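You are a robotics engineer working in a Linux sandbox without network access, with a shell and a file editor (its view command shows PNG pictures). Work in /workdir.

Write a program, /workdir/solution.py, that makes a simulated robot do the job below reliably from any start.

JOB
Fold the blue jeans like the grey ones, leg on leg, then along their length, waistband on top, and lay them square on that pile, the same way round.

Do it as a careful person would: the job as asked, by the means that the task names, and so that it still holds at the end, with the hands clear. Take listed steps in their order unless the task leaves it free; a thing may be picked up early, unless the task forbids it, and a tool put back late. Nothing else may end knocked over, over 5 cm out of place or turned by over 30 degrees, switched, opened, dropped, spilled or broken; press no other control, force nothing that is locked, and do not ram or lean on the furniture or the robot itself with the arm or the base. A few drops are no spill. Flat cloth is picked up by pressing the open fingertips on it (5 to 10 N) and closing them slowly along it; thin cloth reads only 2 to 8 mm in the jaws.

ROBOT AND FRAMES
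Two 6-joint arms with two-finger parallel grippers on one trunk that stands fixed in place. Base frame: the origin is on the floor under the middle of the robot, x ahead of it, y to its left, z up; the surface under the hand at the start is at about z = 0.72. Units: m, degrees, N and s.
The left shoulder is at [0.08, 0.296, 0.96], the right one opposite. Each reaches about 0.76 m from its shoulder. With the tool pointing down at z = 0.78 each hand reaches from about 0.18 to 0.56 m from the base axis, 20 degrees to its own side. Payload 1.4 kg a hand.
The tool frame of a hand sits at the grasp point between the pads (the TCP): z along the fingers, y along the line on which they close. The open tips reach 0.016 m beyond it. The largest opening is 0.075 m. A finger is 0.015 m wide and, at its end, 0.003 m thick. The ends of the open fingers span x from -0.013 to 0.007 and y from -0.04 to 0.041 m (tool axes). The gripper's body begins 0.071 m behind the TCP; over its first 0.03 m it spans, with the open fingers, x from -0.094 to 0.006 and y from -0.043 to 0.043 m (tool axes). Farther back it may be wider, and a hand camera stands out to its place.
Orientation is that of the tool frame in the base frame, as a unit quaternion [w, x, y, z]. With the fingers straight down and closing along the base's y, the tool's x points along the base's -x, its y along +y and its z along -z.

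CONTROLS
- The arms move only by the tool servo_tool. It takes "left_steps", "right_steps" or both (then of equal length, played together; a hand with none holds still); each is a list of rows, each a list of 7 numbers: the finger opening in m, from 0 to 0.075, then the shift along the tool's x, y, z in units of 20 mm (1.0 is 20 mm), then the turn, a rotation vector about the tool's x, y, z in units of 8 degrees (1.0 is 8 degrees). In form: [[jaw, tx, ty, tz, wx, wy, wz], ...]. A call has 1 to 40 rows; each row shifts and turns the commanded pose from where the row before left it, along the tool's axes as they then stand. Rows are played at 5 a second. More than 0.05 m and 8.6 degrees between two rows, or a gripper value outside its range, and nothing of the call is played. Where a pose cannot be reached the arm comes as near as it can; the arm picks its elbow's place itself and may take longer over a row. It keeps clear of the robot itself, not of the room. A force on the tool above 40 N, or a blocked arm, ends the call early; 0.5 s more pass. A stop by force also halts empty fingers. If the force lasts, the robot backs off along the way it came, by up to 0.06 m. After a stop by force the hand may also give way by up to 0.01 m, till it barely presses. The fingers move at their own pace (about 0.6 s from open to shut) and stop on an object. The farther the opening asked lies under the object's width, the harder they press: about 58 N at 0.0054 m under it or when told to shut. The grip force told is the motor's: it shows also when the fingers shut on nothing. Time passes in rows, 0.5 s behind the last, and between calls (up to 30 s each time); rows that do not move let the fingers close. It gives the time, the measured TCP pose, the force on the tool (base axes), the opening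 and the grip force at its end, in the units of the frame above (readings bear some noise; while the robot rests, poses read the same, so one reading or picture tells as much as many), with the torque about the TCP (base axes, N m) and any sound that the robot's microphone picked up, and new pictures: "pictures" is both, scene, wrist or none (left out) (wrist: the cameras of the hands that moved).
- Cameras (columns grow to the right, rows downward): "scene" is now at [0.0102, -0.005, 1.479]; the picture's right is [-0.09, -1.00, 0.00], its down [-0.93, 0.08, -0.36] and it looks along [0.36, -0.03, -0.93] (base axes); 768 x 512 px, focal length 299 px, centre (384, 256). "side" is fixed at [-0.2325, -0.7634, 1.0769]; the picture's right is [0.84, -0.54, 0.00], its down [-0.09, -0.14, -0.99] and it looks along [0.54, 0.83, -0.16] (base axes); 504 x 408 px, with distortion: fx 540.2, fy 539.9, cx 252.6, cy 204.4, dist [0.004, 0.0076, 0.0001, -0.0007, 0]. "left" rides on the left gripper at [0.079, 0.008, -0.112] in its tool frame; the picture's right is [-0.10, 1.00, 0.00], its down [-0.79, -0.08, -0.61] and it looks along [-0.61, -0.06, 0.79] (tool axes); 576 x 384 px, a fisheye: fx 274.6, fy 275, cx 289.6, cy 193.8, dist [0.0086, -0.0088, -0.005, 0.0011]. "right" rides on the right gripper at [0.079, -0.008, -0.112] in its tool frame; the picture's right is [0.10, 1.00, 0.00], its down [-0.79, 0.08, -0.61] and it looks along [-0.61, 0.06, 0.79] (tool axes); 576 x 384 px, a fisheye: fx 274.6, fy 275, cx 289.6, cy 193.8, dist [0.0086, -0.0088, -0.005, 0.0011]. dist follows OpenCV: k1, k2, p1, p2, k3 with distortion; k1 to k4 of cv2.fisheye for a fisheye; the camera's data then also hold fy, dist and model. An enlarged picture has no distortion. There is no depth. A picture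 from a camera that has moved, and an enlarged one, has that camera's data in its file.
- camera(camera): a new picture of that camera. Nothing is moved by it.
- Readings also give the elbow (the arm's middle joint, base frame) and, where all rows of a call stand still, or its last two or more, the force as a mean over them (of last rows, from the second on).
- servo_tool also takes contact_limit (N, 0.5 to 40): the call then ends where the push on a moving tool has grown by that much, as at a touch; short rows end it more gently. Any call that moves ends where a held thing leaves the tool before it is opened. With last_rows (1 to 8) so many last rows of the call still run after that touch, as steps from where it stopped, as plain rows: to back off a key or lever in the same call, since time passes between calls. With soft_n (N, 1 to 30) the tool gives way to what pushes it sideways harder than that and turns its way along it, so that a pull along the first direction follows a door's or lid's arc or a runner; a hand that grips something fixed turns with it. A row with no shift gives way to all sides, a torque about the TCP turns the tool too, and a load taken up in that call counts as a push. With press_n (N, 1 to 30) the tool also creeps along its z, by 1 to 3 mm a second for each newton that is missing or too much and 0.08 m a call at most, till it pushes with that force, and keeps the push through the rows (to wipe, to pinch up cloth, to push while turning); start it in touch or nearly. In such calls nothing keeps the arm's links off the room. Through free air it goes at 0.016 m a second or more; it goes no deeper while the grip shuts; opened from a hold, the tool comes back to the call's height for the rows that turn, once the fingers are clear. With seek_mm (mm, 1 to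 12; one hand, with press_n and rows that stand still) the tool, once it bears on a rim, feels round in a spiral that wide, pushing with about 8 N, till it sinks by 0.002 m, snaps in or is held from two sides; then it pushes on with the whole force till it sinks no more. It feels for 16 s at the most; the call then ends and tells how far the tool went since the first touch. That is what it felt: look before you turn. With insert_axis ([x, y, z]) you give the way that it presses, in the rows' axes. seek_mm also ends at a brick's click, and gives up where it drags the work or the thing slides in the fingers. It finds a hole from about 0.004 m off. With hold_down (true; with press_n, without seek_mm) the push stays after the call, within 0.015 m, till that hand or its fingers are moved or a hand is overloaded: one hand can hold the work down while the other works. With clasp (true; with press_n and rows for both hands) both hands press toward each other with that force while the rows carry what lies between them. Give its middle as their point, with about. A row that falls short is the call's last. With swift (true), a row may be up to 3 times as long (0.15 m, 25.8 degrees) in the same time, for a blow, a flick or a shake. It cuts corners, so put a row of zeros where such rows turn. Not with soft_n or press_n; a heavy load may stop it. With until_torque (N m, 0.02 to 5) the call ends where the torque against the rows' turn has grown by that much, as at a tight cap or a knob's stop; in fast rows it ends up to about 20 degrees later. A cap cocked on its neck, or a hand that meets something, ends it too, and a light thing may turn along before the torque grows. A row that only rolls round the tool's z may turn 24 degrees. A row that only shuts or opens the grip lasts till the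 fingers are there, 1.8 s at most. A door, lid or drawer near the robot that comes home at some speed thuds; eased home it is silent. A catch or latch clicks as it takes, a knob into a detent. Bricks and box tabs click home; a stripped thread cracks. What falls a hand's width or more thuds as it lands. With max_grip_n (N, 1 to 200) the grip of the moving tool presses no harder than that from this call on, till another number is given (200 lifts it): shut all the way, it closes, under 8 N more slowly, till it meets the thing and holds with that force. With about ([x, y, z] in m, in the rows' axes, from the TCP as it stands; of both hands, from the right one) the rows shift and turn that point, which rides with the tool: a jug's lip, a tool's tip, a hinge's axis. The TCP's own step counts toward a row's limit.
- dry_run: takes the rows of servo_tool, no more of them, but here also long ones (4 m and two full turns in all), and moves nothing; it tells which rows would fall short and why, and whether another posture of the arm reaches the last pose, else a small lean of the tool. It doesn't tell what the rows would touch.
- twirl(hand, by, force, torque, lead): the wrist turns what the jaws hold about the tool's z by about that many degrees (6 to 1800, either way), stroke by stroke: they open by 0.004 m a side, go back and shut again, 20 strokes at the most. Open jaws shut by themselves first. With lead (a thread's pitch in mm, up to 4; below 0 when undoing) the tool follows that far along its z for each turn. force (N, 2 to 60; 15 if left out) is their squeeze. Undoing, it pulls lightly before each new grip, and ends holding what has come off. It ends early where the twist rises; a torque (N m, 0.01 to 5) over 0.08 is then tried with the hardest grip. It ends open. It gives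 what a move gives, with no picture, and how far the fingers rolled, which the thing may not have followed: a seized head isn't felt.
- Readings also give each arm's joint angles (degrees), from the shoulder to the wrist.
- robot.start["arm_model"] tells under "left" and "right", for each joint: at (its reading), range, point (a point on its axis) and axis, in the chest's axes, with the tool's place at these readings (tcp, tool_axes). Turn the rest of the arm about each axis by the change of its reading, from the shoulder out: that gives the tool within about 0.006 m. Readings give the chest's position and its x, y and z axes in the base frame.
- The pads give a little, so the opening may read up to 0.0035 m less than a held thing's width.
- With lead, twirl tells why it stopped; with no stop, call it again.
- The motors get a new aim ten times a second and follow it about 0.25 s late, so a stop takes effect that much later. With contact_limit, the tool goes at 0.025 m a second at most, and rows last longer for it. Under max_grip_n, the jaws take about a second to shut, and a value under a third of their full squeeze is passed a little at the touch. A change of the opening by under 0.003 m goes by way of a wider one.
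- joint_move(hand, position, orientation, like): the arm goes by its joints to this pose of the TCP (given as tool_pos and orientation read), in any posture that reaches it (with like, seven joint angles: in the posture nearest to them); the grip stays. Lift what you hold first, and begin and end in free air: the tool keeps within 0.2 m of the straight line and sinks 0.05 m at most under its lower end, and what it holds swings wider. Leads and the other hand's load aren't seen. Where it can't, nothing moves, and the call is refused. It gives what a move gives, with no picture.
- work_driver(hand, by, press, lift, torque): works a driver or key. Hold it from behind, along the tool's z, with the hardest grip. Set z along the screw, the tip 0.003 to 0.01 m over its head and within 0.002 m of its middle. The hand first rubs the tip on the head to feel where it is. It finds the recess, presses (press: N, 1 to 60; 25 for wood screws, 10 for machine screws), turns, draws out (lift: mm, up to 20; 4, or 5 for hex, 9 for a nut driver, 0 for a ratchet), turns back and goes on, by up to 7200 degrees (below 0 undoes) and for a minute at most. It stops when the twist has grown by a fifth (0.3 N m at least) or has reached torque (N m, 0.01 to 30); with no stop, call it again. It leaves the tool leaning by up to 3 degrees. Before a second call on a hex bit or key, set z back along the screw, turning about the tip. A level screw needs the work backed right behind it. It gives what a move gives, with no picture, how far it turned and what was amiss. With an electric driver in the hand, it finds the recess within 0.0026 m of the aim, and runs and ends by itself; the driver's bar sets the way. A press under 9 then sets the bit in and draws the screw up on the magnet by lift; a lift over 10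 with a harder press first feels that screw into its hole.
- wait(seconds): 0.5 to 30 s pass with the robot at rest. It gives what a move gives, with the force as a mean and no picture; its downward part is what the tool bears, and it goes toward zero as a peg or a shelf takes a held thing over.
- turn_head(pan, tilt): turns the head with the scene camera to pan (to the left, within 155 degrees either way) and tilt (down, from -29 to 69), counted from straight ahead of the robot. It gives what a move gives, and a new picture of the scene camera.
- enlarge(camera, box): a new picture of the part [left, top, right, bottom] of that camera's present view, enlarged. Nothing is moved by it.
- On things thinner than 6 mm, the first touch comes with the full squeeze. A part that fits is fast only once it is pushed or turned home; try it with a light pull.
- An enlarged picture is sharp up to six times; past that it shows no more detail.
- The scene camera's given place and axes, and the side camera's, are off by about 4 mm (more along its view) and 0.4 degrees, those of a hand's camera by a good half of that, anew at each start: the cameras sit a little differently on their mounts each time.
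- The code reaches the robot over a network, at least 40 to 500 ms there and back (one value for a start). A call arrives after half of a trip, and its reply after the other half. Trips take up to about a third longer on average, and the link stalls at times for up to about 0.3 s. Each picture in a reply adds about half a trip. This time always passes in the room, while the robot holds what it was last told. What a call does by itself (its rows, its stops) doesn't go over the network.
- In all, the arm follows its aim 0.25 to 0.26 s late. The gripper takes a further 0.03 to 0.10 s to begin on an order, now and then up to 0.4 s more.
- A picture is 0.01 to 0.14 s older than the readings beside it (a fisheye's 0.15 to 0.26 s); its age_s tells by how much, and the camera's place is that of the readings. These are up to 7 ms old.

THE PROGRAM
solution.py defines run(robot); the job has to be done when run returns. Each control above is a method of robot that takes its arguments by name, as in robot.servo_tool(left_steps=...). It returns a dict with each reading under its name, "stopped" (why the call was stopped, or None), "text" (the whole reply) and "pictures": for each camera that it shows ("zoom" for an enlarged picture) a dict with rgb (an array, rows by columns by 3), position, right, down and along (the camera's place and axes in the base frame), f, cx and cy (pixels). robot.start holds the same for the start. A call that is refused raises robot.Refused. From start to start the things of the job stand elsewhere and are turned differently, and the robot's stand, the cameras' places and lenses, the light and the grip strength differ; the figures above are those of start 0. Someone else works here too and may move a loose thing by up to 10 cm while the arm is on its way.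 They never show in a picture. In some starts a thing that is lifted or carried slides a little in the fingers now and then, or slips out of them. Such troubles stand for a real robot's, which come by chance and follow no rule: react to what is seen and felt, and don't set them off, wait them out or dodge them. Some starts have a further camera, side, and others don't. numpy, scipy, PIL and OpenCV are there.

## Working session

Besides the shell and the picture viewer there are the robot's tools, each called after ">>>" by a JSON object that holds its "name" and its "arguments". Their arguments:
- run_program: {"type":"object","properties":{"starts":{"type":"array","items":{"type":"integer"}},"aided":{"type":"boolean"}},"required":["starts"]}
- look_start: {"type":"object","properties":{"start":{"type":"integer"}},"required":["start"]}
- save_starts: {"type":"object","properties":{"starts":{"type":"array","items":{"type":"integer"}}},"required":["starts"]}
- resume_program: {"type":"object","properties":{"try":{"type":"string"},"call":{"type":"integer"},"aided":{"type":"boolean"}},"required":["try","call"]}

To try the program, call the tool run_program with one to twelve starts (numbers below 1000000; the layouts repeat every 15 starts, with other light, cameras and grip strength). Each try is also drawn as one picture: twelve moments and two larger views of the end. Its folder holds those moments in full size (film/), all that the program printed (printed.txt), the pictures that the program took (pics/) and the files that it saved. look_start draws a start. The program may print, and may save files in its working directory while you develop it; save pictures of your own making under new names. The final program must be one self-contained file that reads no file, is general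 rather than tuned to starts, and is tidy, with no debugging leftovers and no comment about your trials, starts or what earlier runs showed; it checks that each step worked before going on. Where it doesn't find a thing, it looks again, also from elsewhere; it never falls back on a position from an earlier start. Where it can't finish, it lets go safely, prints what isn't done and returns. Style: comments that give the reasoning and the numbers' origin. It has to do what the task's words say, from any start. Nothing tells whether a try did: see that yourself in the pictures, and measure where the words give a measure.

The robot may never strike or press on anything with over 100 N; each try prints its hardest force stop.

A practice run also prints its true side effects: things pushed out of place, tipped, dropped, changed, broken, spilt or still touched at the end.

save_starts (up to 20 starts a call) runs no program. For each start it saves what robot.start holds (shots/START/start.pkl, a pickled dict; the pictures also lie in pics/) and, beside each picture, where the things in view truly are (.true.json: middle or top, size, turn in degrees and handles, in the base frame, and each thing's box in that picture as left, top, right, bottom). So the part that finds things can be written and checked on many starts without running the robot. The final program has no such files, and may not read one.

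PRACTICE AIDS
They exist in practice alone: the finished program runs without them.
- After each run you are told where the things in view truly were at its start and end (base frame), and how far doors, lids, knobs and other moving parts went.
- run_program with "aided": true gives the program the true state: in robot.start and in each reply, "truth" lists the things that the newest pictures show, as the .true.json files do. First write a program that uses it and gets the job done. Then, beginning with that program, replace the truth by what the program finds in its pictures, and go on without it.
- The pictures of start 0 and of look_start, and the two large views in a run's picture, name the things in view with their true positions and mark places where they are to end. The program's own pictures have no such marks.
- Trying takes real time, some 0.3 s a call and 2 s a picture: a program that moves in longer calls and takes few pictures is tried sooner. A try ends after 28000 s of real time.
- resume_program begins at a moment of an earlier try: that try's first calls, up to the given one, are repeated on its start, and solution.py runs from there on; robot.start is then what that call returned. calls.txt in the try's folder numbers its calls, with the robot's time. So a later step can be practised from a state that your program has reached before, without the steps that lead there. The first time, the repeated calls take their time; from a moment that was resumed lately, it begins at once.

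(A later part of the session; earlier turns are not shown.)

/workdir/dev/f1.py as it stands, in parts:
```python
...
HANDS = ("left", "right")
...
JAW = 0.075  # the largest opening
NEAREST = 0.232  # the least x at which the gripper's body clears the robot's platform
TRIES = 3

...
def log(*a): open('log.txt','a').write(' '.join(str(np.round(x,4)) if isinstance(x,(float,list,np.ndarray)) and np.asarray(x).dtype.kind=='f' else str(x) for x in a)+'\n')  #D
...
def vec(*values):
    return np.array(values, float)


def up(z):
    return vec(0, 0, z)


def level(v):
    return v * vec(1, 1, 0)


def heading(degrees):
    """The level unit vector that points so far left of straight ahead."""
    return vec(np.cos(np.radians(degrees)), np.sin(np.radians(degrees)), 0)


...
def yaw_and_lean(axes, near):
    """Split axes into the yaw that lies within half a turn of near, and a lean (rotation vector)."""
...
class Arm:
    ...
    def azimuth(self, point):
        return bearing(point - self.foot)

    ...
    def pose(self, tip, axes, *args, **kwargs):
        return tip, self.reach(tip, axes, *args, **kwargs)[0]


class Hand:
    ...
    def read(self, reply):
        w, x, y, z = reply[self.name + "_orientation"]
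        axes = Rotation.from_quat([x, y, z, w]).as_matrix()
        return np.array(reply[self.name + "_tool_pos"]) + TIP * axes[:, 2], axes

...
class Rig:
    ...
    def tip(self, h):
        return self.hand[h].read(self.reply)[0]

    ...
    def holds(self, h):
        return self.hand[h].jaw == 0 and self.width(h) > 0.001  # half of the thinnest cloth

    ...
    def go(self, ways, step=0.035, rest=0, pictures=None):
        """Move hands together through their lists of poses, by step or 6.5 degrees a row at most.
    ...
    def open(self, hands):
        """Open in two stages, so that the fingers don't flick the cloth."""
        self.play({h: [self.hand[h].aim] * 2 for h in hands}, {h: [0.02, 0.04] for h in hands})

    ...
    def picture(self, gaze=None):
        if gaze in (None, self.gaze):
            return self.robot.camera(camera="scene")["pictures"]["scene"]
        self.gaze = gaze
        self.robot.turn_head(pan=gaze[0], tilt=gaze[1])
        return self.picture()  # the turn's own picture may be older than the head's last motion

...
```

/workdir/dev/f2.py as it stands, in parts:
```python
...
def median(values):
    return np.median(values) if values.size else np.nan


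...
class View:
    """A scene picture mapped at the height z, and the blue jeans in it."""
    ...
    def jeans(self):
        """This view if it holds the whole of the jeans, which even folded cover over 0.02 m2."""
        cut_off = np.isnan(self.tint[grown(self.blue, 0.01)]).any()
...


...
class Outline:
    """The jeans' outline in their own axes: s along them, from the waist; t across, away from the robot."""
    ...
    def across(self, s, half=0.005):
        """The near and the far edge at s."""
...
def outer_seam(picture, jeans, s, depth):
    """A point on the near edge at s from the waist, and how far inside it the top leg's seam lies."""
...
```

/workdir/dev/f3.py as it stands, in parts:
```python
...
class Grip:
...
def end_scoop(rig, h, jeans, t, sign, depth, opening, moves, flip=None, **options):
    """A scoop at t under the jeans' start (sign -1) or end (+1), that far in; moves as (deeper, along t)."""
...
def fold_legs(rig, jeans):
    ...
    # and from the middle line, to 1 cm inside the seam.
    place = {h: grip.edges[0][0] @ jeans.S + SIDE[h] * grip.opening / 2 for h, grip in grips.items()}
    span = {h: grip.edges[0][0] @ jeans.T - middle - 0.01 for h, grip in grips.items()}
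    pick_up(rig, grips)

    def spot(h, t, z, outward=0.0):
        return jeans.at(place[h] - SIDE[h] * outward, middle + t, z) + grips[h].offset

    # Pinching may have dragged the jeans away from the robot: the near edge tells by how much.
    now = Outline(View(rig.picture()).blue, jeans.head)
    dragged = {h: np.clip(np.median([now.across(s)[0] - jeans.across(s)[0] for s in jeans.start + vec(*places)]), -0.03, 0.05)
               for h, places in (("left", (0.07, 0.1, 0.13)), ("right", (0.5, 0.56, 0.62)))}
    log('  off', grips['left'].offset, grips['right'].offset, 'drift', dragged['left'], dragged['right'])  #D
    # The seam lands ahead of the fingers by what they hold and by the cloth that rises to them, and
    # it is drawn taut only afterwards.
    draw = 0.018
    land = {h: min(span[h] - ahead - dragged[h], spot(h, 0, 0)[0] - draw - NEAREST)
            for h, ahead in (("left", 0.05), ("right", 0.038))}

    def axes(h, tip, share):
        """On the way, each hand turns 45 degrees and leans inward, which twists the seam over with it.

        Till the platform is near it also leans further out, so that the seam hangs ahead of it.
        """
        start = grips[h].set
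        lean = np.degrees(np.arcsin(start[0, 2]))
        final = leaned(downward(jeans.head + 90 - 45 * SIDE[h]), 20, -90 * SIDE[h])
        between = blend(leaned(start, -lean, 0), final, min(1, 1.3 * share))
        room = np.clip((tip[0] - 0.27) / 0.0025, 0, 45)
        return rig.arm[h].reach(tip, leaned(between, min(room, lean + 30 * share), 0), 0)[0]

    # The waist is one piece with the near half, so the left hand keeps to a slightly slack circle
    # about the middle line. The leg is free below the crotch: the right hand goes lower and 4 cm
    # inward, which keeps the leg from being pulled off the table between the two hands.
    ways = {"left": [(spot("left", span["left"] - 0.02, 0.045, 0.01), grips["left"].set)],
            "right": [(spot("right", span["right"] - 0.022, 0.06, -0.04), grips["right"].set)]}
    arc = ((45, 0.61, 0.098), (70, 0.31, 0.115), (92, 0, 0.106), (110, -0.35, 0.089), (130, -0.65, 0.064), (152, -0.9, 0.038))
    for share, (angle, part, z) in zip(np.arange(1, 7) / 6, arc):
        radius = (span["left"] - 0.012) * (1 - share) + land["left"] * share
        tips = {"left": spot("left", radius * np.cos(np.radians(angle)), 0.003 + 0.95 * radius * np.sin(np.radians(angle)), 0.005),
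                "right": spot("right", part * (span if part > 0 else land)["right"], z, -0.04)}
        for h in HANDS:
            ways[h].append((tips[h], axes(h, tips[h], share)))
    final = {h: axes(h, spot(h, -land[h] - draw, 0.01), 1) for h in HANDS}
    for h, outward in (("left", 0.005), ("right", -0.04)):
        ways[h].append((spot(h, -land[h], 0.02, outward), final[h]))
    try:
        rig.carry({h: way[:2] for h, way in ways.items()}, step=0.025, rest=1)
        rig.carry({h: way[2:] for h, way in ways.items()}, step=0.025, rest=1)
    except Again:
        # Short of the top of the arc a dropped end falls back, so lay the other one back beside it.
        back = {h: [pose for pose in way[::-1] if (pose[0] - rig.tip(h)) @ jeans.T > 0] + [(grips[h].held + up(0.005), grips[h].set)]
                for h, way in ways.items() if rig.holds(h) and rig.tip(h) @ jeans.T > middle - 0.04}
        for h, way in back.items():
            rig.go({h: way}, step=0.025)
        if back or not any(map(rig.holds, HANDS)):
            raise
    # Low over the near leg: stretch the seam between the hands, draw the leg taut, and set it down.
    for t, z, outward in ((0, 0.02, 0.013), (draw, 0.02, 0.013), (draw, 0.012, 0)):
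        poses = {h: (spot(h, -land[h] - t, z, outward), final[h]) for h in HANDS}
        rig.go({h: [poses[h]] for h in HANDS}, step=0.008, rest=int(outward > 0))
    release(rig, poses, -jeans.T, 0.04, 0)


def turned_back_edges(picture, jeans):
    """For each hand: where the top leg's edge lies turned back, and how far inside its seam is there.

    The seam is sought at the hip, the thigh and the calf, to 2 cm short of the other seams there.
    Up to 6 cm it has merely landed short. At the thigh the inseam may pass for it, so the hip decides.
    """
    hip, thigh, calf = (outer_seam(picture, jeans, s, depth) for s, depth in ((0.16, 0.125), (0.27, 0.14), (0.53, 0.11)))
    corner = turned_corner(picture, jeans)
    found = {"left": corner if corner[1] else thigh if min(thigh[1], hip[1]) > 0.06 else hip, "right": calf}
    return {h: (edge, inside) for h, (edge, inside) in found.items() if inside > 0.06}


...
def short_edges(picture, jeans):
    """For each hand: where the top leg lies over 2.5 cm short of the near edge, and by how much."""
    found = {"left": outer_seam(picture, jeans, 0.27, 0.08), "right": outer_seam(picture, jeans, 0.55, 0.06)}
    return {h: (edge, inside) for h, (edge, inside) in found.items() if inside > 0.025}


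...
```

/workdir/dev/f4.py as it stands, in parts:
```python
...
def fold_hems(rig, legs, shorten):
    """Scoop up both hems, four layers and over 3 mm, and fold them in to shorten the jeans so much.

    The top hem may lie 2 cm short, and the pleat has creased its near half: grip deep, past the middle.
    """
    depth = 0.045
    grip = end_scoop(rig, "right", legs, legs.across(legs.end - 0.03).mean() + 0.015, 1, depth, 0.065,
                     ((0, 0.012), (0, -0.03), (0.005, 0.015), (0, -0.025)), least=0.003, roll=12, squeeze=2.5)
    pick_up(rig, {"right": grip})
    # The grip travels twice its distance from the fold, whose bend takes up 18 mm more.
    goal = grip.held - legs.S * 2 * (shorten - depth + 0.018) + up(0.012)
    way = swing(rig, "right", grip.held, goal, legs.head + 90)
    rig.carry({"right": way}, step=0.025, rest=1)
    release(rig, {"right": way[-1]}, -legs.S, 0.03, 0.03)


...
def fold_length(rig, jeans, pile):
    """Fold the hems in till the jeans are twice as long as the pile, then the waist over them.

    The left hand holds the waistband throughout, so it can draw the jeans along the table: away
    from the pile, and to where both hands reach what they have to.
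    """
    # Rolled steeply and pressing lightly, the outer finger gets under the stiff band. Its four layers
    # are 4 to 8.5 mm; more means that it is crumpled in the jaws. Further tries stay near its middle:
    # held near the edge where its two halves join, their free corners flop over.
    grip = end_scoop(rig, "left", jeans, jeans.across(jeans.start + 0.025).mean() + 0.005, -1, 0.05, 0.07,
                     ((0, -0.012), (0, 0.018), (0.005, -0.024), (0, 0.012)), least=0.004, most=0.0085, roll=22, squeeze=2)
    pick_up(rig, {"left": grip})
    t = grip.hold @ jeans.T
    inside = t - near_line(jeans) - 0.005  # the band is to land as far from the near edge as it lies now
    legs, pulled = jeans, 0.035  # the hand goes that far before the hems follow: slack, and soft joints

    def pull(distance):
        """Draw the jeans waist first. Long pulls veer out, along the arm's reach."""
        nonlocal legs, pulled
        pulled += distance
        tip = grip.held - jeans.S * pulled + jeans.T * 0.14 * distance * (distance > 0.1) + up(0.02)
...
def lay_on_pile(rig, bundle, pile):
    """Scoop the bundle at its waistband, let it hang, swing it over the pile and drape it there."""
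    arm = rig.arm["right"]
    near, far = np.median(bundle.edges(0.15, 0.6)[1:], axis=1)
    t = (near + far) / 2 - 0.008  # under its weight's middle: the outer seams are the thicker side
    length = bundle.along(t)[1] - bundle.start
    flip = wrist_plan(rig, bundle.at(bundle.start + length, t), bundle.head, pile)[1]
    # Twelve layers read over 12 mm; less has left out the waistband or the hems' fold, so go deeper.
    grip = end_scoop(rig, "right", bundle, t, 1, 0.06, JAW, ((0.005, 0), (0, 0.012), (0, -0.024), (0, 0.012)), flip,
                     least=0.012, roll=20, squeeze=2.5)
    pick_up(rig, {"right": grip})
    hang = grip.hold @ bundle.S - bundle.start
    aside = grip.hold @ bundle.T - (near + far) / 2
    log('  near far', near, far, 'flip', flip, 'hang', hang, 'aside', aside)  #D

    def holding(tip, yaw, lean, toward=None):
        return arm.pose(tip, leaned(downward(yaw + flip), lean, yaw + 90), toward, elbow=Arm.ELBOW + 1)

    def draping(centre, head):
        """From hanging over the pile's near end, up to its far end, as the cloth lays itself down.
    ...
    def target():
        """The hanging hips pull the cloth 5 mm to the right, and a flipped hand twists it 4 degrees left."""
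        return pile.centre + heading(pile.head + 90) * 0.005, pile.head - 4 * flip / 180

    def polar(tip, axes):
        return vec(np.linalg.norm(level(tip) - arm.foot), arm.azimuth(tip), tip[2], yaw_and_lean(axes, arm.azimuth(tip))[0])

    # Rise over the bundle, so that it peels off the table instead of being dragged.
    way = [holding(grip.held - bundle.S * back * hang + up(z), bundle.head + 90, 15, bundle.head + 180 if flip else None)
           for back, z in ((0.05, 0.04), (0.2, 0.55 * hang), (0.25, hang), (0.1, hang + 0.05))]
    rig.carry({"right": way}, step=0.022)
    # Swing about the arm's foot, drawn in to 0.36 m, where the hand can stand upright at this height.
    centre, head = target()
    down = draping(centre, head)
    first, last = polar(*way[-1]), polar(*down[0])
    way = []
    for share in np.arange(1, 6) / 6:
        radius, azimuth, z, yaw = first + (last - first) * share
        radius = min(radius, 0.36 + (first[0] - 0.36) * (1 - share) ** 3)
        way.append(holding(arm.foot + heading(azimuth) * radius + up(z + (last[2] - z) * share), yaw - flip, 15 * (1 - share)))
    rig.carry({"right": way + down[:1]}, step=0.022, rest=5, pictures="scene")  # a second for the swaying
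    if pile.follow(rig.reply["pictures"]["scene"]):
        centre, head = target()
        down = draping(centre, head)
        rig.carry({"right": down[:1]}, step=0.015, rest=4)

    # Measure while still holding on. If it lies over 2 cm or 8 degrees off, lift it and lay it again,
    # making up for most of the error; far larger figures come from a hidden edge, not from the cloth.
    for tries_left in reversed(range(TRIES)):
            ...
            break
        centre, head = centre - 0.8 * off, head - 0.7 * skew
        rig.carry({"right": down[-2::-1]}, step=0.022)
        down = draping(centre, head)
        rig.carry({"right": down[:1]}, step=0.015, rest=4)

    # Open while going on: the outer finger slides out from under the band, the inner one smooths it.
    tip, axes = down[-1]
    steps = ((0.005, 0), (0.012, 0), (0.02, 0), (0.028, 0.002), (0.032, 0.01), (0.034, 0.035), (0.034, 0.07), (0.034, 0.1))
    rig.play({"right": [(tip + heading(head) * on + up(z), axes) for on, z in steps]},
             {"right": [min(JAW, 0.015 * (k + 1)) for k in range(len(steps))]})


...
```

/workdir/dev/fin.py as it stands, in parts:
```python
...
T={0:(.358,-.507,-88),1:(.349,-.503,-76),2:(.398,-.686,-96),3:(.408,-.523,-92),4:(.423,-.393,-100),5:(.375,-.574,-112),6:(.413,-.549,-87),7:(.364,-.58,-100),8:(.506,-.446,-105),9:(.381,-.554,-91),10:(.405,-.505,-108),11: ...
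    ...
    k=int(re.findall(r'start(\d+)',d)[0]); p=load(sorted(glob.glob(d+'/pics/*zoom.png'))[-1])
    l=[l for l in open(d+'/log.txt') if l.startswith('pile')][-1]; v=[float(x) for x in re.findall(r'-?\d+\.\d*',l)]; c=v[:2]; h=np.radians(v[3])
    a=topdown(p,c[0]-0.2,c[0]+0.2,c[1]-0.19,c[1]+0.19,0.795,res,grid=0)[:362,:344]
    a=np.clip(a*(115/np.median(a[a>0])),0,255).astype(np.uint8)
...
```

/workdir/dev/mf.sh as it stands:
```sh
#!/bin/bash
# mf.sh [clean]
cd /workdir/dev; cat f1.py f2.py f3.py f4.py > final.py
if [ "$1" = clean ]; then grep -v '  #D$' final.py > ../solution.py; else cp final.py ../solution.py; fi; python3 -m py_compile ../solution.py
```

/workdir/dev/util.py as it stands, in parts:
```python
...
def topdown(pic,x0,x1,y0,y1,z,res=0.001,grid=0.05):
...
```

```bash
cd /workdir/dev; python3 - <<'E'
def edit(f,pairs):
    s=open(f).read()
    for a,b in pairs:
        assert s.count(a)==1,(f,a[:60],s.count(a))
        s=s.replace(a,b)
    open(f,'w').write(s)

edit('f1.py',[
('''NEAREST = 0.232  # the least x at which the gripper's body clears the robot's platform
''','''NEAREST = 0.232  # the least x at which the gripper's body, leaned away, clears the robot's platform
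'''),
])
s=open('f2.py').read().rstrip('\n')+'\n\n\n'; open('f2.py','w').write(s)
s=open('f3.py').read().lstrip('\n'); open('f3.py','w').write(s)

edit('f3.py',[
('''    # Pinching may have dragged the jeans away from the robot: the near edge tells by how much.
    now = Outline(View(rig.picture()).blue, jeans.head)
    dragged = {h: np.clip(np.median([now.across(s)[0] - jeans.across(s)[0] for s in jeans.start + vec(*places)]), -0.03, 0.05)
               for h, places in (("left", (0.07, 0.1, 0.13)), ("right", (0.5, 0.56, 0.62)))}
    log('  off', grips['left'].offset, grips['right'].offset, 'drift', dragged['left'], dragged['right'])  #D
    # The seam lands ahead of the fingers by what they hold and by the cloth that rises to them, and
    # it is drawn taut only afterwards.
    draw = 0.018
    land = {h: min(span[h] - ahead - dragged[h], spot(h, 0, 0)[0] - draw - NEAREST)
            for h, ahead in (("left", 0.05), ("right", 0.038))}
''','''    # How far past the middle line each hand lands, with room left before the platform to draw the leg
    # taut. The seam ends ahead of the fingers by what they hold and by the cloth that rises to them.
    # Pinching may have dragged the jeans: their near edge, where the arms leave it in view, tells how far.
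    now, draw, land = Outline(View(rig.picture()).blue, jeans.head), 0.018, {}
    for h, ahead, in_view in (("left", 0.05, vec(0.07, 0.1, 0.13)), ("right", 0.038, vec(0.5, 0.56, 0.62))):
        dragged = np.median([now.across(s)[0] - jeans.across(s)[0] for s in jeans.start + in_view])
        land[h] = min(span[h] - ahead - np.clip(dragged, -0.03, 0.05), spot(h, 0, 0)[0] - draw - NEAREST)
        log('  off', h, grips[h].offset, 'drift', dragged)  #D
'''),
('''    # inward, which keeps the leg from being pulled off the table between the two hands.
''','''    # inward, which keeps the leg from being pulled off the table between the two hands.
    # The arc lists the left hand's angle on its circle, and the right's share of its span and its height.
'''),
('''    arc = ((45, 0.61, 0.098), (70, 0.31, 0.115), (92, 0, 0.106), (110, -0.35, 0.089), (130, -0.65, 0.064), (152, -0.9, 0.038))
''','''    arc = ((45, 0.61, 0.098), (70, 0.31, 0.115), (92, 0, 0.106),
           (110, -0.35, 0.089), (130, -0.65, 0.064), (152, -0.9, 0.038))
'''),
('''        tips = {"left": spot("left", radius * np.cos(np.radians(angle)), 0.003 + 0.95 * radius * np.sin(np.radians(angle)), 0.005),
''','''        across, height, _ = radius * heading(angle)
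        tips = {"left": spot("left", across, 0.003 + 0.95 * height, 0.005),
'''),
('''        back = {h: [pose for pose in way[::-1] if (pose[0] - rig.tip(h)) @ jeans.T > 0] + [(grips[h].held + up(0.005), grips[h].set)]
                for h, way in ways.items() if rig.holds(h) and rig.tip(h) @ jeans.T > middle - 0.04}
        for h, way in back.items():
            rig.go({h: way}, step=0.025)
''','''        back = [h for h in HANDS if rig.holds(h) and rig.tip(h) @ jeans.T > middle - 0.04]
        for h in back:
            passed = [pose for pose in ways[h][::-1] if (pose[0] - rig.tip(h)) @ jeans.T > 0]
            rig.go({h: passed + [(grips[h].held + up(0.005), grips[h].set)]}, step=0.025)
'''),
('''    hip, thigh, calf = (outer_seam(picture, jeans, s, depth) for s, depth in ((0.16, 0.125), (0.27, 0.14), (0.53, 0.11)))
''','''    hip, thigh, calf = (outer_seam(picture, jeans, *place) for place in ((0.16, 0.125), (0.27, 0.14), (0.53, 0.11)))
'''),
('''    """For each hand: where the top leg lies over 2.5 cm short of the near edge, and by how much."""
''','''    """For each hand: where the top leg, at thigh or calf, lies over 2.5 cm short, and by how much."""
'''),
])

edit('f4.py',[
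('''    grip = end_scoop(rig, "left", jeans, jeans.across(jeans.start + 0.025).mean() + 0.005, -1, 0.05, 0.07,
                     ((0, -0.012), (0, 0.018), (0.005, -0.024), (0, 0.012)), least=0.004, most=0.0085, roll=22, squeeze=2)
''','''    grip = end_scoop(rig, "left", jeans, jeans.across(jeans.start + 0.025).mean() + 0.005, -1,
                     depth=0.05, opening=0.07, moves=((0, -0.012), (0, 0.018), (0.005, -0.024), (0, 0.012)),
                     least=0.004, most=0.0085, roll=22, squeeze=2)
'''),
('''    grip = end_scoop(rig, "right", legs, legs.across(legs.end - 0.03).mean() + 0.015, 1, depth, 0.065,
                     ((0, 0.012), (0, -0.03), (0.005, 0.015), (0, -0.025)), least=0.003, roll=12, squeeze=2.5)
''','''    grip = end_scoop(rig, "right", legs, legs.across(legs.end - 0.03).mean() + 0.015, 1,
                     depth=depth, opening=0.065, moves=((0, 0.012), (0, -0.03), (0.005, 0.015), (0, -0.025)),
                     least=0.003, roll=12, squeeze=2.5)
'''),
('''    grip = end_scoop(rig, "right", bundle, t, 1, 0.06, JAW, ((0.005, 0), (0, 0.012), (0, -0.024), (0, 0.012)), flip,
                     least=0.012, roll=20, squeeze=2.5)
''','''    grip = end_scoop(rig, "right", bundle, t, 1,
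                     depth=0.06, opening=JAW, moves=((0.005, 0), (0, 0.012), (0, -0.024), (0, 0.012)),
                     flip=flip, least=0.012, roll=20, squeeze=2.5)
'''),
('''        return vec(np.linalg.norm(level(tip) - arm.foot), arm.azimuth(tip), tip[2], yaw_and_lean(axes, arm.azimuth(tip))[0])
''','''        azimuth = arm.azimuth(tip)
        return vec(np.linalg.norm(level(tip) - arm.foot), azimuth, tip[2], yaw_and_lean(axes, azimuth)[0])
'''),
('''    way = [holding(grip.held - bundle.S * back * hang + up(z), bundle.head + 90, 15, bundle.head + 180 if flip else None)
''','''    toward = bundle.head + 180 if flip else None
    way = [holding(grip.held - bundle.S * back * hang + up(z), bundle.head + 90, 15, toward)
'''),
('''        way.append(holding(arm.foot + heading(azimuth) * radius + up(z + (last[2] - z) * share), yaw - flip, 15 * (1 - share)))
''','''        tip = arm.foot + heading(azimuth) * radius + up(z + (last[2] - z) * share)
        way.append(holding(tip, yaw - flip, 15 * (1 - share)))
'''),
('''    steps = ((0.005, 0), (0.012, 0), (0.02, 0), (0.028, 0.002), (0.032, 0.01), (0.034, 0.035), (0.034, 0.07), (0.034, 0.1))
''','''    steps = ((0.005, 0), (0.012, 0), (0.02, 0), (0.028, 0.002),
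             (0.032, 0.01), (0.034, 0.035), (0.034, 0.07), (0.034, 0.1))
'''),
])
E
./mf.sh clean; awk 'length>120{print FILENAME":"FNR": "length}' ../solution.py; grep -n -B3 '^# ----.*gripping' ../solution.py | cut -c1-60; cat fake.py | head -70
```

```text
672-        return level(bundle.at(middle, left - width / 2)
673-
674-
675:# ------------------------------------------------------
"""Kinematic stand-in for the robot: catches crashes and unreachable poses before a real try."""
import sys,pickle,glob,importlib.util
from util import *
class Fake:
    class Refused(Exception): pass
    def __init__(s,k,M):
        s.start=pickle.load(open(f'/workdir/shots/{k}/start.pkl','rb')); s.r=dict(s.start); s.M=M; s.t=0; s.p0=None; s.d=np.zeros(3); s.n=0
        fs=sorted(glob.glob(f'/workdir/runs/024_start{k}/pics/*.png')); s.stage=0
        s.pics=[[[f for f in fs if f.endswith('scene.png')][2]]*2]+[(fs[i-1],f) for i,f in enumerate(fs) if f.endswith('zoom.png') and fs[i-1].endswith('scene.png')]
        s.pics=[(load(a),load(b)) for a,b in s.pics]
    def out(s):
        if s.r['left_gripper_width']<0.012 and s.stage in (1,2) and s.r['left_tool_pos'][2]<0.77:
            p=np.array(s.r['left_tool_pos'])*[1,1,0]
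            if s.p0 is None: s.p0=p
            s.d=p-s.p0
        mv=lambda p: dict(p,position=p['position']+s.d)
        s.n+=1; s.r=dict(s.r); s.r.update(time=s.t,stopped=None,text='',pictures=dict(s.start['pictures'],scene=mv(s.pics[min(s.stage,len(s.pics)-1)][0]),zoom=mv(s.pics[min(s.stage,len(s.pics)-1)][1]))); return s.r
    def servo_tool(s,left_steps=None,right_steps=None,**kw):
        s.r=dict(s.r)
        for h,rows in (('left',left_steps),('right',right_steps)):
            if rows is None: continue
            assert 1<=len(rows)<=40
            p=np.array(s.r[h+'_tool_pos']); R=rot_of(s.r[h+'_orientation'])
            for r in rows:
                assert 0<=r[0]<=0.075 and np.linalg.norm(r[1:4])<=2.5 and np.linalg.norm(r[4:])*8<=8.6,r
                p=p+R@np.array(r[1:4])*0.02; R=R@Rot.from_rotvec(np.radians(np.array(r[4:])*8)).as_matrix()
            q=Rot.from_matrix(R).as_quat(); s.r[h+'_tool_pos']=list(p); s.r[h+'_orientation']=[q[3],*q[:3]]; s.r[h+'_gripper_width']=max(r[0],0.011); s.r[h+'_grip_force']=50; n=len(rows)
        s.t+=0.2*n+0.7
        return s.out()
    def camera(s,**k): return s.out()
    turn_head=enlarge=wait=dry_run=camera
if __name__=='__main__':
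    sp=importlib.util.spec_from_file_location('sol','/workdir/solution.py'); M=importlib.util.module_from_spec(sp); sp.loader.exec_module(M); real=M.edge_ahead; M.edge_ahead=lambda *a,**k: real(*a,**k)*0+0.001
    rel=M.release
    def release(*a,**k):
        d=f.keep if f.stage==2 else f.d; rel(*a,**k); f.stage+=1; f.d=d
    sw=M.swing
    def swing(*a,**k): f.keep=f.d; return sw(*a,**k)
    M.swing=swing
    if 'ear' in sys.argv: sys.argv.remove('ear'); M.find_ear=lambda pic,sh: (sh.at(sh.s0+0.16,sh.across(sh.s0+0.16)[1]+0.015,0.015),-85.0) if f.stage==1 else None
    M.release=release
    for k in sys.argv[1:]:
        f=Fake(int(k),M); M.run(f); print('start',k,'time',round(f.t),'calls',f.n)
```

```bash
cd /workdir; grep -n -i -E 'trial|\btried\b|\btry\b|\btries\b|\bruns?\b|\bstarts?\b|earlier|debug|tuned|measured' solution.py | grep -E '#|"""' | cut -c1-170; python3 - <<'E'
import ast,collections
src=open('/workdir/solution.py').read(); t=ast.parse(src)
names=collections.Counter(n.id for n in ast.walk(t) if isinstance(n,ast.Name) and isinstance(n.ctx,ast.Load))
attrs=collections.Counter(n.attr for n in ast.walk(t) if isinstance(n,ast.Attribute) and isinstance(n.ctx,ast.Load))
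for n in ast.walk(t):
    if isinstance(n,(ast.FunctionDef,ast.ClassDef)) and not names[n.name] and not attrs[n.name]: print('unused',n.name)
    if isinstance(n,ast.Attribute) and isinstance(n.ctx,ast.Store) and not attrs[n.attr]: print('unused attr',n.attr)
import builtins
for f in t.body:
    if isinstance(f,ast.Assign):
        for x in f.targets:
            if not names[x.id]: print('unused const',x.id)
glob={n.name for n in t.body if isinstance(n,(ast.FunctionDef,ast.ClassDef))}|{x.id for n in t.body if isinstance(n,ast.Assign) for x in n.targets}|{'cv2','np','Rotation'}|set(dir(builtins))
for f in [n for n in t.body if isinstance(n,ast.FunctionDef)]+[m for n in t.body if isinstance(n,ast.ClassDef) for m in n.body if isinstance(m,ast.FunctionDef)]:
    st={n.id for n in ast.walk(f) if isinstance(n,ast.Name) and isinstance(n.ctx,ast.Store)}|{n.arg for n in ast.walk(f) if isinstance(n,ast.arg)}|{n.name for n in ast.walk(f) if isinstance(n,(ast.FunctionDef,ast.ExceptHandler)) and n is not f}
    ld={n.id for n in ast.walk(f) if isinstance(n,ast.Name) and isinstance(n.ctx,ast.Load)}
    if ld-st-glob: print('undefined',f.name,ld-st-glob)
    if st-ld-{'_','self',None}: print('unused local',f.name,st-ld-{'_'})
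E
```

```text
195:        """At the start and after a stop, the robot counts rows from the measured pose."""
472:        self.start, self.end = np.percentile(self.s, [0.15, 99.85])  # without stray cells
504:    """Jeans that lie spread out are symmetric about their long axis; s runs to the robot's right."""
527:    """For each mm of depth from origin, going across: how plainly a stitched line runs along there.
661:        run = np.linspace(0.035, 0.16, 11)  # past the rounded corner and short of the hand
729:        """Try a little elsewhere, and harder if too little was caught; ask less from the third miss on."""
801:    """A scoop at t under the jeans' start (sign -1) or end (+1), that far in; moves as (deeper, along t)."""
1107:    # are 4 to 8.5 mm; more means that it is crumpled in the jaws. Further tries stay near its middle:
1176:    """Returns the outline of the bundle; s runs toward its waistband."""
unused __init__
unused __init__
unused __init__
unused __init__
unused __init__
unused __init__
unused __init__
undefined inverse {'ELBOW'}
```

>>> {"name": "run_program", "arguments": {"starts": [345,347,348,349,350,351,352,353,354,355,356,357]}}

```text
start 345: the program ran to its end; ended at 179 s after 75 calls; force stops 0; side effects: none; picture: runs/047_start345/film.png
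truly, at the start (base frame, m): blue jeans middle [0.417, 0.023, 0.724]
truly, at the end (base frame, m): blue jeans middle [0.363, -0.506, 0.789]; folded grey jeans middle [0.359, -0.507, 0.76], turned -88.0 degrees; folded grey jeans middle [0.366, -0.505, 0.733], turned -91.0 degrees; gold baseball topper middle [0.191, -0.952, 0.763], turned 45.0 degrees
Done: the jeans lie on the pile, 2 mm and 1 degrees off it.

start 347: the program ran to its end; ended at 272 s after 99 calls; force stops 0; side effects: none; picture: runs/047_start347/film.png
truly, at the start (base frame, m): blue jeans middle [0.452, -0.154, 0.724]
truly, at the end (base frame, m): blue jeans middle [0.413, -0.684, 0.788]; folded grey jeans middle [0.399, -0.686, 0.76], turned -96.0 degrees; folded grey jeans middle [0.407, -0.686, 0.733], turned -98.0 degrees
Done: the jeans lie on the pile, 8 mm and 3 degrees off it.

start 348: the program ran to its end; ended at 200 s after 82 calls; force stops 0; side effects: none; picture: runs/047_start348/film.png
truly, at the start (base frame, m): blue jeans middle [0.487, 0.023, 0.724]
truly, at the end (base frame, m): blue jeans middle [0.42, -0.527, 0.788]; folded grey jeans middle [0.409, -0.523, 0.76], turned -92.0 degrees; folded grey jeans middle [0.417, -0.522, 0.733], turned -95.0 degrees
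Done: the jeans lie on the pile, 11 mm and 3 degrees off it.

start 349: the program ran to its end; ended at 184 s after 70 calls; force stops 0; side effects: none; picture: runs/047_start349/film.png
truly, at the start (base frame, m): blue jeans middle [0.452, 0.129, 0.724]
truly, at the end (base frame, m): blue jeans middle [0.422, -0.39, 0.788]; gold baseball topper middle [0.226, -0.846, 0.763], turned 45.0 degrees; gold acorn nut middle [0.322, -0.842, 0.74], turned 45.0 degrees; folded grey jeans middle [0.424, -0.394, 0.76], turned -100.0 degrees
Done: the jeans lie on the pile, 9 mm and 5 degrees off it.

start 350: the program ran to its end; ended at 219 s after 89 calls; force stops 0; side effects: none; picture: runs/047_start350/film.png
truly, at the start (base frame, m): blue jeans middle [0.417, -0.048, 0.724]
truly, at the end (base frame, m): blue jeans middle [0.381, -0.575, 0.788]; folded grey jeans middle [0.376, -0.574, 0.76], turned -112.0 degrees; folded grey jeans middle [0.384, -0.576, 0.733], turned -115.0 degrees
Done: the jeans lie on the pile, 7 mm and 1 degrees off it.

start 351: the program ran to its end; ended at 180 s after 80 calls; force stops 0; side effects: none; picture: runs/047_start351/film.png
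truly, at the start (base frame, m): blue jeans middle [0.452, -0.012, 0.724]
truly, at the end (base frame, m): blue jeans middle [0.412, -0.549, 0.789]; folded grey jeans middle [0.414, -0.549, 0.76], turned -87.0 degrees; folded grey jeans middle [0.422, -0.548, 0.733], turned -89.0 degrees
Done: the jeans lie on the pile, 3 mm and 4 degrees off it.

start 352: the program ran to its end; ended at 197 s after 84 calls; force stops 0; side effects: none; picture: runs/047_start352/film.png
truly, at the start (base frame, m): blue jeans middle [0.417, -0.048, 0.724]; folded grey jeans middle [0.364, -0.58, 0.76], turned -100.0 degrees; folded grey jeans middle [0.372, -0.581, 0.733], turned -103.0 degrees
truly, at the end (base frame, m): blue jeans middle [0.375, -0.574, 0.789]; folded grey jeans middle [0.364, -0.581, 0.76], turned -100.0 degrees; folded grey jeans middle [0.372, -0.581, 0.733], turned -103.0 degrees
Done: the jeans lie on the pile, 11 mm and 2 degrees off it.

start 353: the program ran to its end; ended at 200 s after 77 calls; force stops 0; side effects: none; picture: runs/047_start353/film.png
truly, at the start (base frame, m): blue jeans middle [0.523, 0.059, 0.724]
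truly, at the end (base frame, m): blue jeans middle [0.529, -0.45, 0.788]; gold baseball topper middle [0.297, -0.917, 0.763], turned 45.0 degrees
Done: the jeans lie on the pile, 12 mm and 2 degrees off it.

start 354: the program ran to its end; ended at 209 s after 76 calls; force stops 0; side effects: none; picture: runs/047_start354/film.png
truly, at the start (base frame, m): blue jeans middle [0.452, -0.012, 0.724]; folded grey jeans middle [0.381, -0.554, 0.76], turned -91.0 degrees
truly, at the end (base frame, m): blue jeans middle [0.375, -0.551, 0.788]; folded grey jeans middle [0.381, -0.554, 0.76], turned -91.0 degrees; folded grey jeans middle [0.389, -0.553, 0.733], turned -94.0 degrees
Done: the jeans lie on the pile, 7 mm and 1 degrees off it.

start 355: the program ran to its end; ended at 165 s after 65 calls; force stops 0; side effects: none; picture: runs/047_start355/film.png
truly, at the start (base frame, m): blue jeans middle [0.417, 0.023, 0.724]
truly, at the end (base frame, m): blue jeans middle [0.412, -0.505, 0.789]; folded grey jeans middle [0.406, -0.506, 0.76], turned -108.0 degrees; folded grey jeans middle [0.413, -0.507, 0.733], turned -111.0 degrees; gold baseball topper middle [0.191, -0.952, 0.763], turned 45.0 degrees
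Done: the jeans lie on the pile, 3 mm and 1 degrees off it.

start 356: the program ran to its end; ended at 146 s after 60 calls; force stops 0; side effects: none; picture: runs/047_start356/film.png
truly, at the start (base frame, m): blue jeans middle [0.487, 0.023, 0.724]; folded grey jeans middle [0.466, -0.465, 0.76], turned -111.0 degrees; folded grey jeans middle [0.473, -0.467, 0.733], turned -114.0 degrees
truly, at the end (base frame, m): blue jeans middle [0.465, -0.476, 0.788]; folded grey jeans middle [0.466, -0.465, 0.76], turned -111.0 degrees
Done: the jeans lie on the pile, 13 mm and 2 degrees off it.

start 357: the program ran to its end; ended at 147 s after 63 calls; force stops 0; side effects: none; picture: runs/047_start357/film.png
truly, at the start (base frame, m): blue jeans middle [0.417, 0.023, 0.724]
truly, at the end (base frame, m): blue jeans middle [0.401, -0.5, 0.787]; folded grey jeans middle [0.394, -0.494, 0.76], turned -94.0 degrees; folded grey jeans middle [0.402, -0.493, 0.733], turned -97.0 degrees; gold baseball topper middle [0.191, -0.952, 0.763], turned 45.0 degrees
Done: the jeans lie on the pile, 2 mm and 2 degrees off it.
```

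```bash
cd /workdir/dev; mkdir -p bak47; cp f?.py bak47/; cp ../solution.py bak47/clean47.py; python3 - <<'E'
s=open('fin.py').read()
a=s.index("    l=[l for l in open(d+'/log.txt')"); b=s.index("    a=topdown(")
s=s[:a]+"    c=T[k%15][:2]; h=np.radians(T[k%15][2]+90)\n"+s[b:]
open('fin.py','w').write(s)
E
python3 fin.py 047; cat strip.py; cat bun2.py
```

```text
# strip.py run [idx]: the zoom of each start after the leg fold
from util import *
import sys,re
ims=[]; res=0.0012
for d in sorted(glob.glob(f'/workdir/runs/{sys.argv[1]}_*'),key=lambda d:int(re.findall(r'start(\d+)',d)[0])):
    k=int(re.findall(r'start(\d+)',d)[0]); p=load(sorted(glob.glob(d+'/pics/*zoom.png'))[int(sys.argv[2]) if len(sys.argv)>2 else 0]); z=0.73
    b=blueness(p['rgb']); w=np.median(b[b<-0.45]); v,u=np.nonzero(cv2.erode((b>w+0.87).astype(np.uint8),np.ones((7,7))))
    r=p['along']+np.outer((u-p['cx'])/p['f'],p['right'])+np.outer((v-p['cy'])/p['f'],p['down'])
    q=p['position']+r*((z-p['position'][2])/r[:,2:]); c=np.percentile(q,[0.5,99.5],axis=0).mean(0)
    a=topdown(p,c[0]-0.14,c[0]+0.14,c[1]-0.39,c[1]+0.39,z,res,grid=0)[:230,:648]
    a=np.clip(a*(125/np.median(a[a>0])),0,255).astype(np.uint8)
    cv2.putText(a,'%d x%.2f'%(k,np.percentile(q[:,0],0.5)),(470,22),0,0.7,(255,255,255),2); ims.append(np.pad(a,((0,2),(0,2),(0,0))))
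while len(ims)%2: ims.append(ims[0]*0)
Image.fromarray(np.vstack([np.hstack(ims[i:i+2]) for i in range(0,len(ims),2)])).save('/workdir/pics/m.png')
# bun2.py run : the first zoom after the waist fold (bundle on the table)
from util import *
import sys,re
ims=[]; res=0.0011
for d in sorted(glob.glob(f'/workdir/runs/{sys.argv[1]}_*'),key=lambda d:int(re.findall(r'start(\d+)',d)[0])):
    k=int(re.findall(r'start(\d+)',d)[0]); n=int(sorted(glob.glob(d+'/pics/*_left.png'))[-1].split('/')[-1][:3])
    p=load([f for f in sorted(glob.glob(d+'/pics/*zoom.png')) if int(f.split('/')[-1][:3])>n][0]); z=0.745
    b=blueness(p['rgb']); w=np.median(b[b<-0.45]); v,u=np.nonzero(cv2.erode((b>w+0.87).astype(np.uint8),np.ones((7,7))))
    r=p['along']+np.outer((u-p['cx'])/p['f'],p['right'])+np.outer((v-p['cy'])/p['f'],p['down'])
    q=p['position']+r*((z-p['position'][2])/r[:,2:]); c=np.percentile(q,[0.5,99.5],axis=0).mean(0)
    a=topdown(p,c[0]-0.15,c[0]+0.15,c[1]-0.19,c[1]+0.19,z,res,grid=0)[:270,:344]
    a=np.clip(a*(125/np.median(a[a>0])),0,255).astype(np.uint8)
    cv2.putText(a,str(k),(4,22),0,0.7,(255,255,255),2); ims.append(np.pad(a,((0,2),(0,2),(0,0))))
while len(ims)%4: ims.append(ims[0]*0)
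Image.fromarray(np.vstack([np.hstack(ims[i:i+4]) for i in range(0,len(ims),4)])).save('/workdir/pics/m.png')
```

View /workdir/pics/m.png

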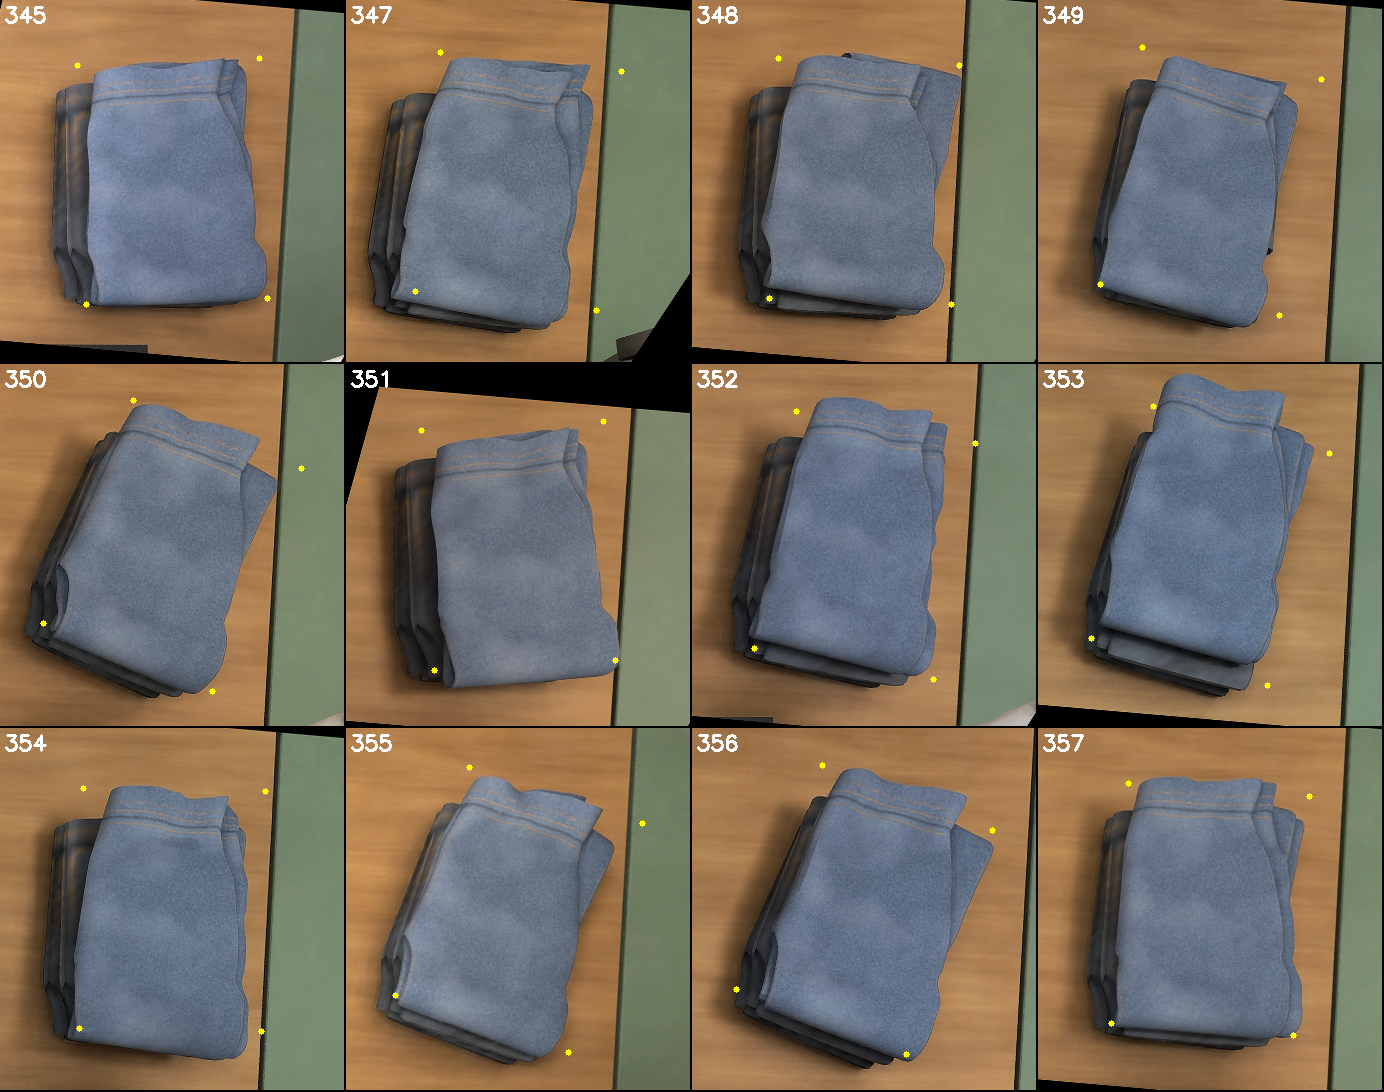

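```bash
cd /workdir/dev; python3 strip.py 047 -3; head -40 ../runs/047_start347/calls.txt | cut -c1-150
```

```text
1 4.8 s servo_tool
2 6.5 s turn_head
3 7.2 s camera
4 8.0 s camera
5 11.2 s servo_tool
6 15.2 s servo_tool
7 17.6 s servo_tool
8 20.0 s servo_tool
9 22.7 s servo_tool
10 25.2 s servo_tool
11 27.8 s servo_tool
12 29.8 s servo_tool
13 32.5 s servo_tool
14 35.9 s servo_tool
15 37.9 s servo_tool
16 38.4 s camera
17 41.1 s servo_tool
18 45.9 s servo_tool
19 48.5 s servo_tool
20 50.2 s servo_tool
21 51.6 s servo_tool
22 54.5 s servo_tool
23 60.1 s servo_tool
24 60.6 s camera
25 61.4 s enlarge
26 64.3 s servo_tool
27 69.5 s servo_tool
28 73.8 s servo_tool
29 80.3 s servo_tool
30 80.8 s camera
31 81.5 s enlarge
32 84.5 s servo_tool
33 86.8 s servo_tool
34 89.2 s servo_tool
35 91.2 s servo_tool
36 93.6 s servo_tool
37 96.2 s servo_tool
38 98.0 s servo_tool
39 100.2 s servo_tool
40 103.1 s servo_tool
```

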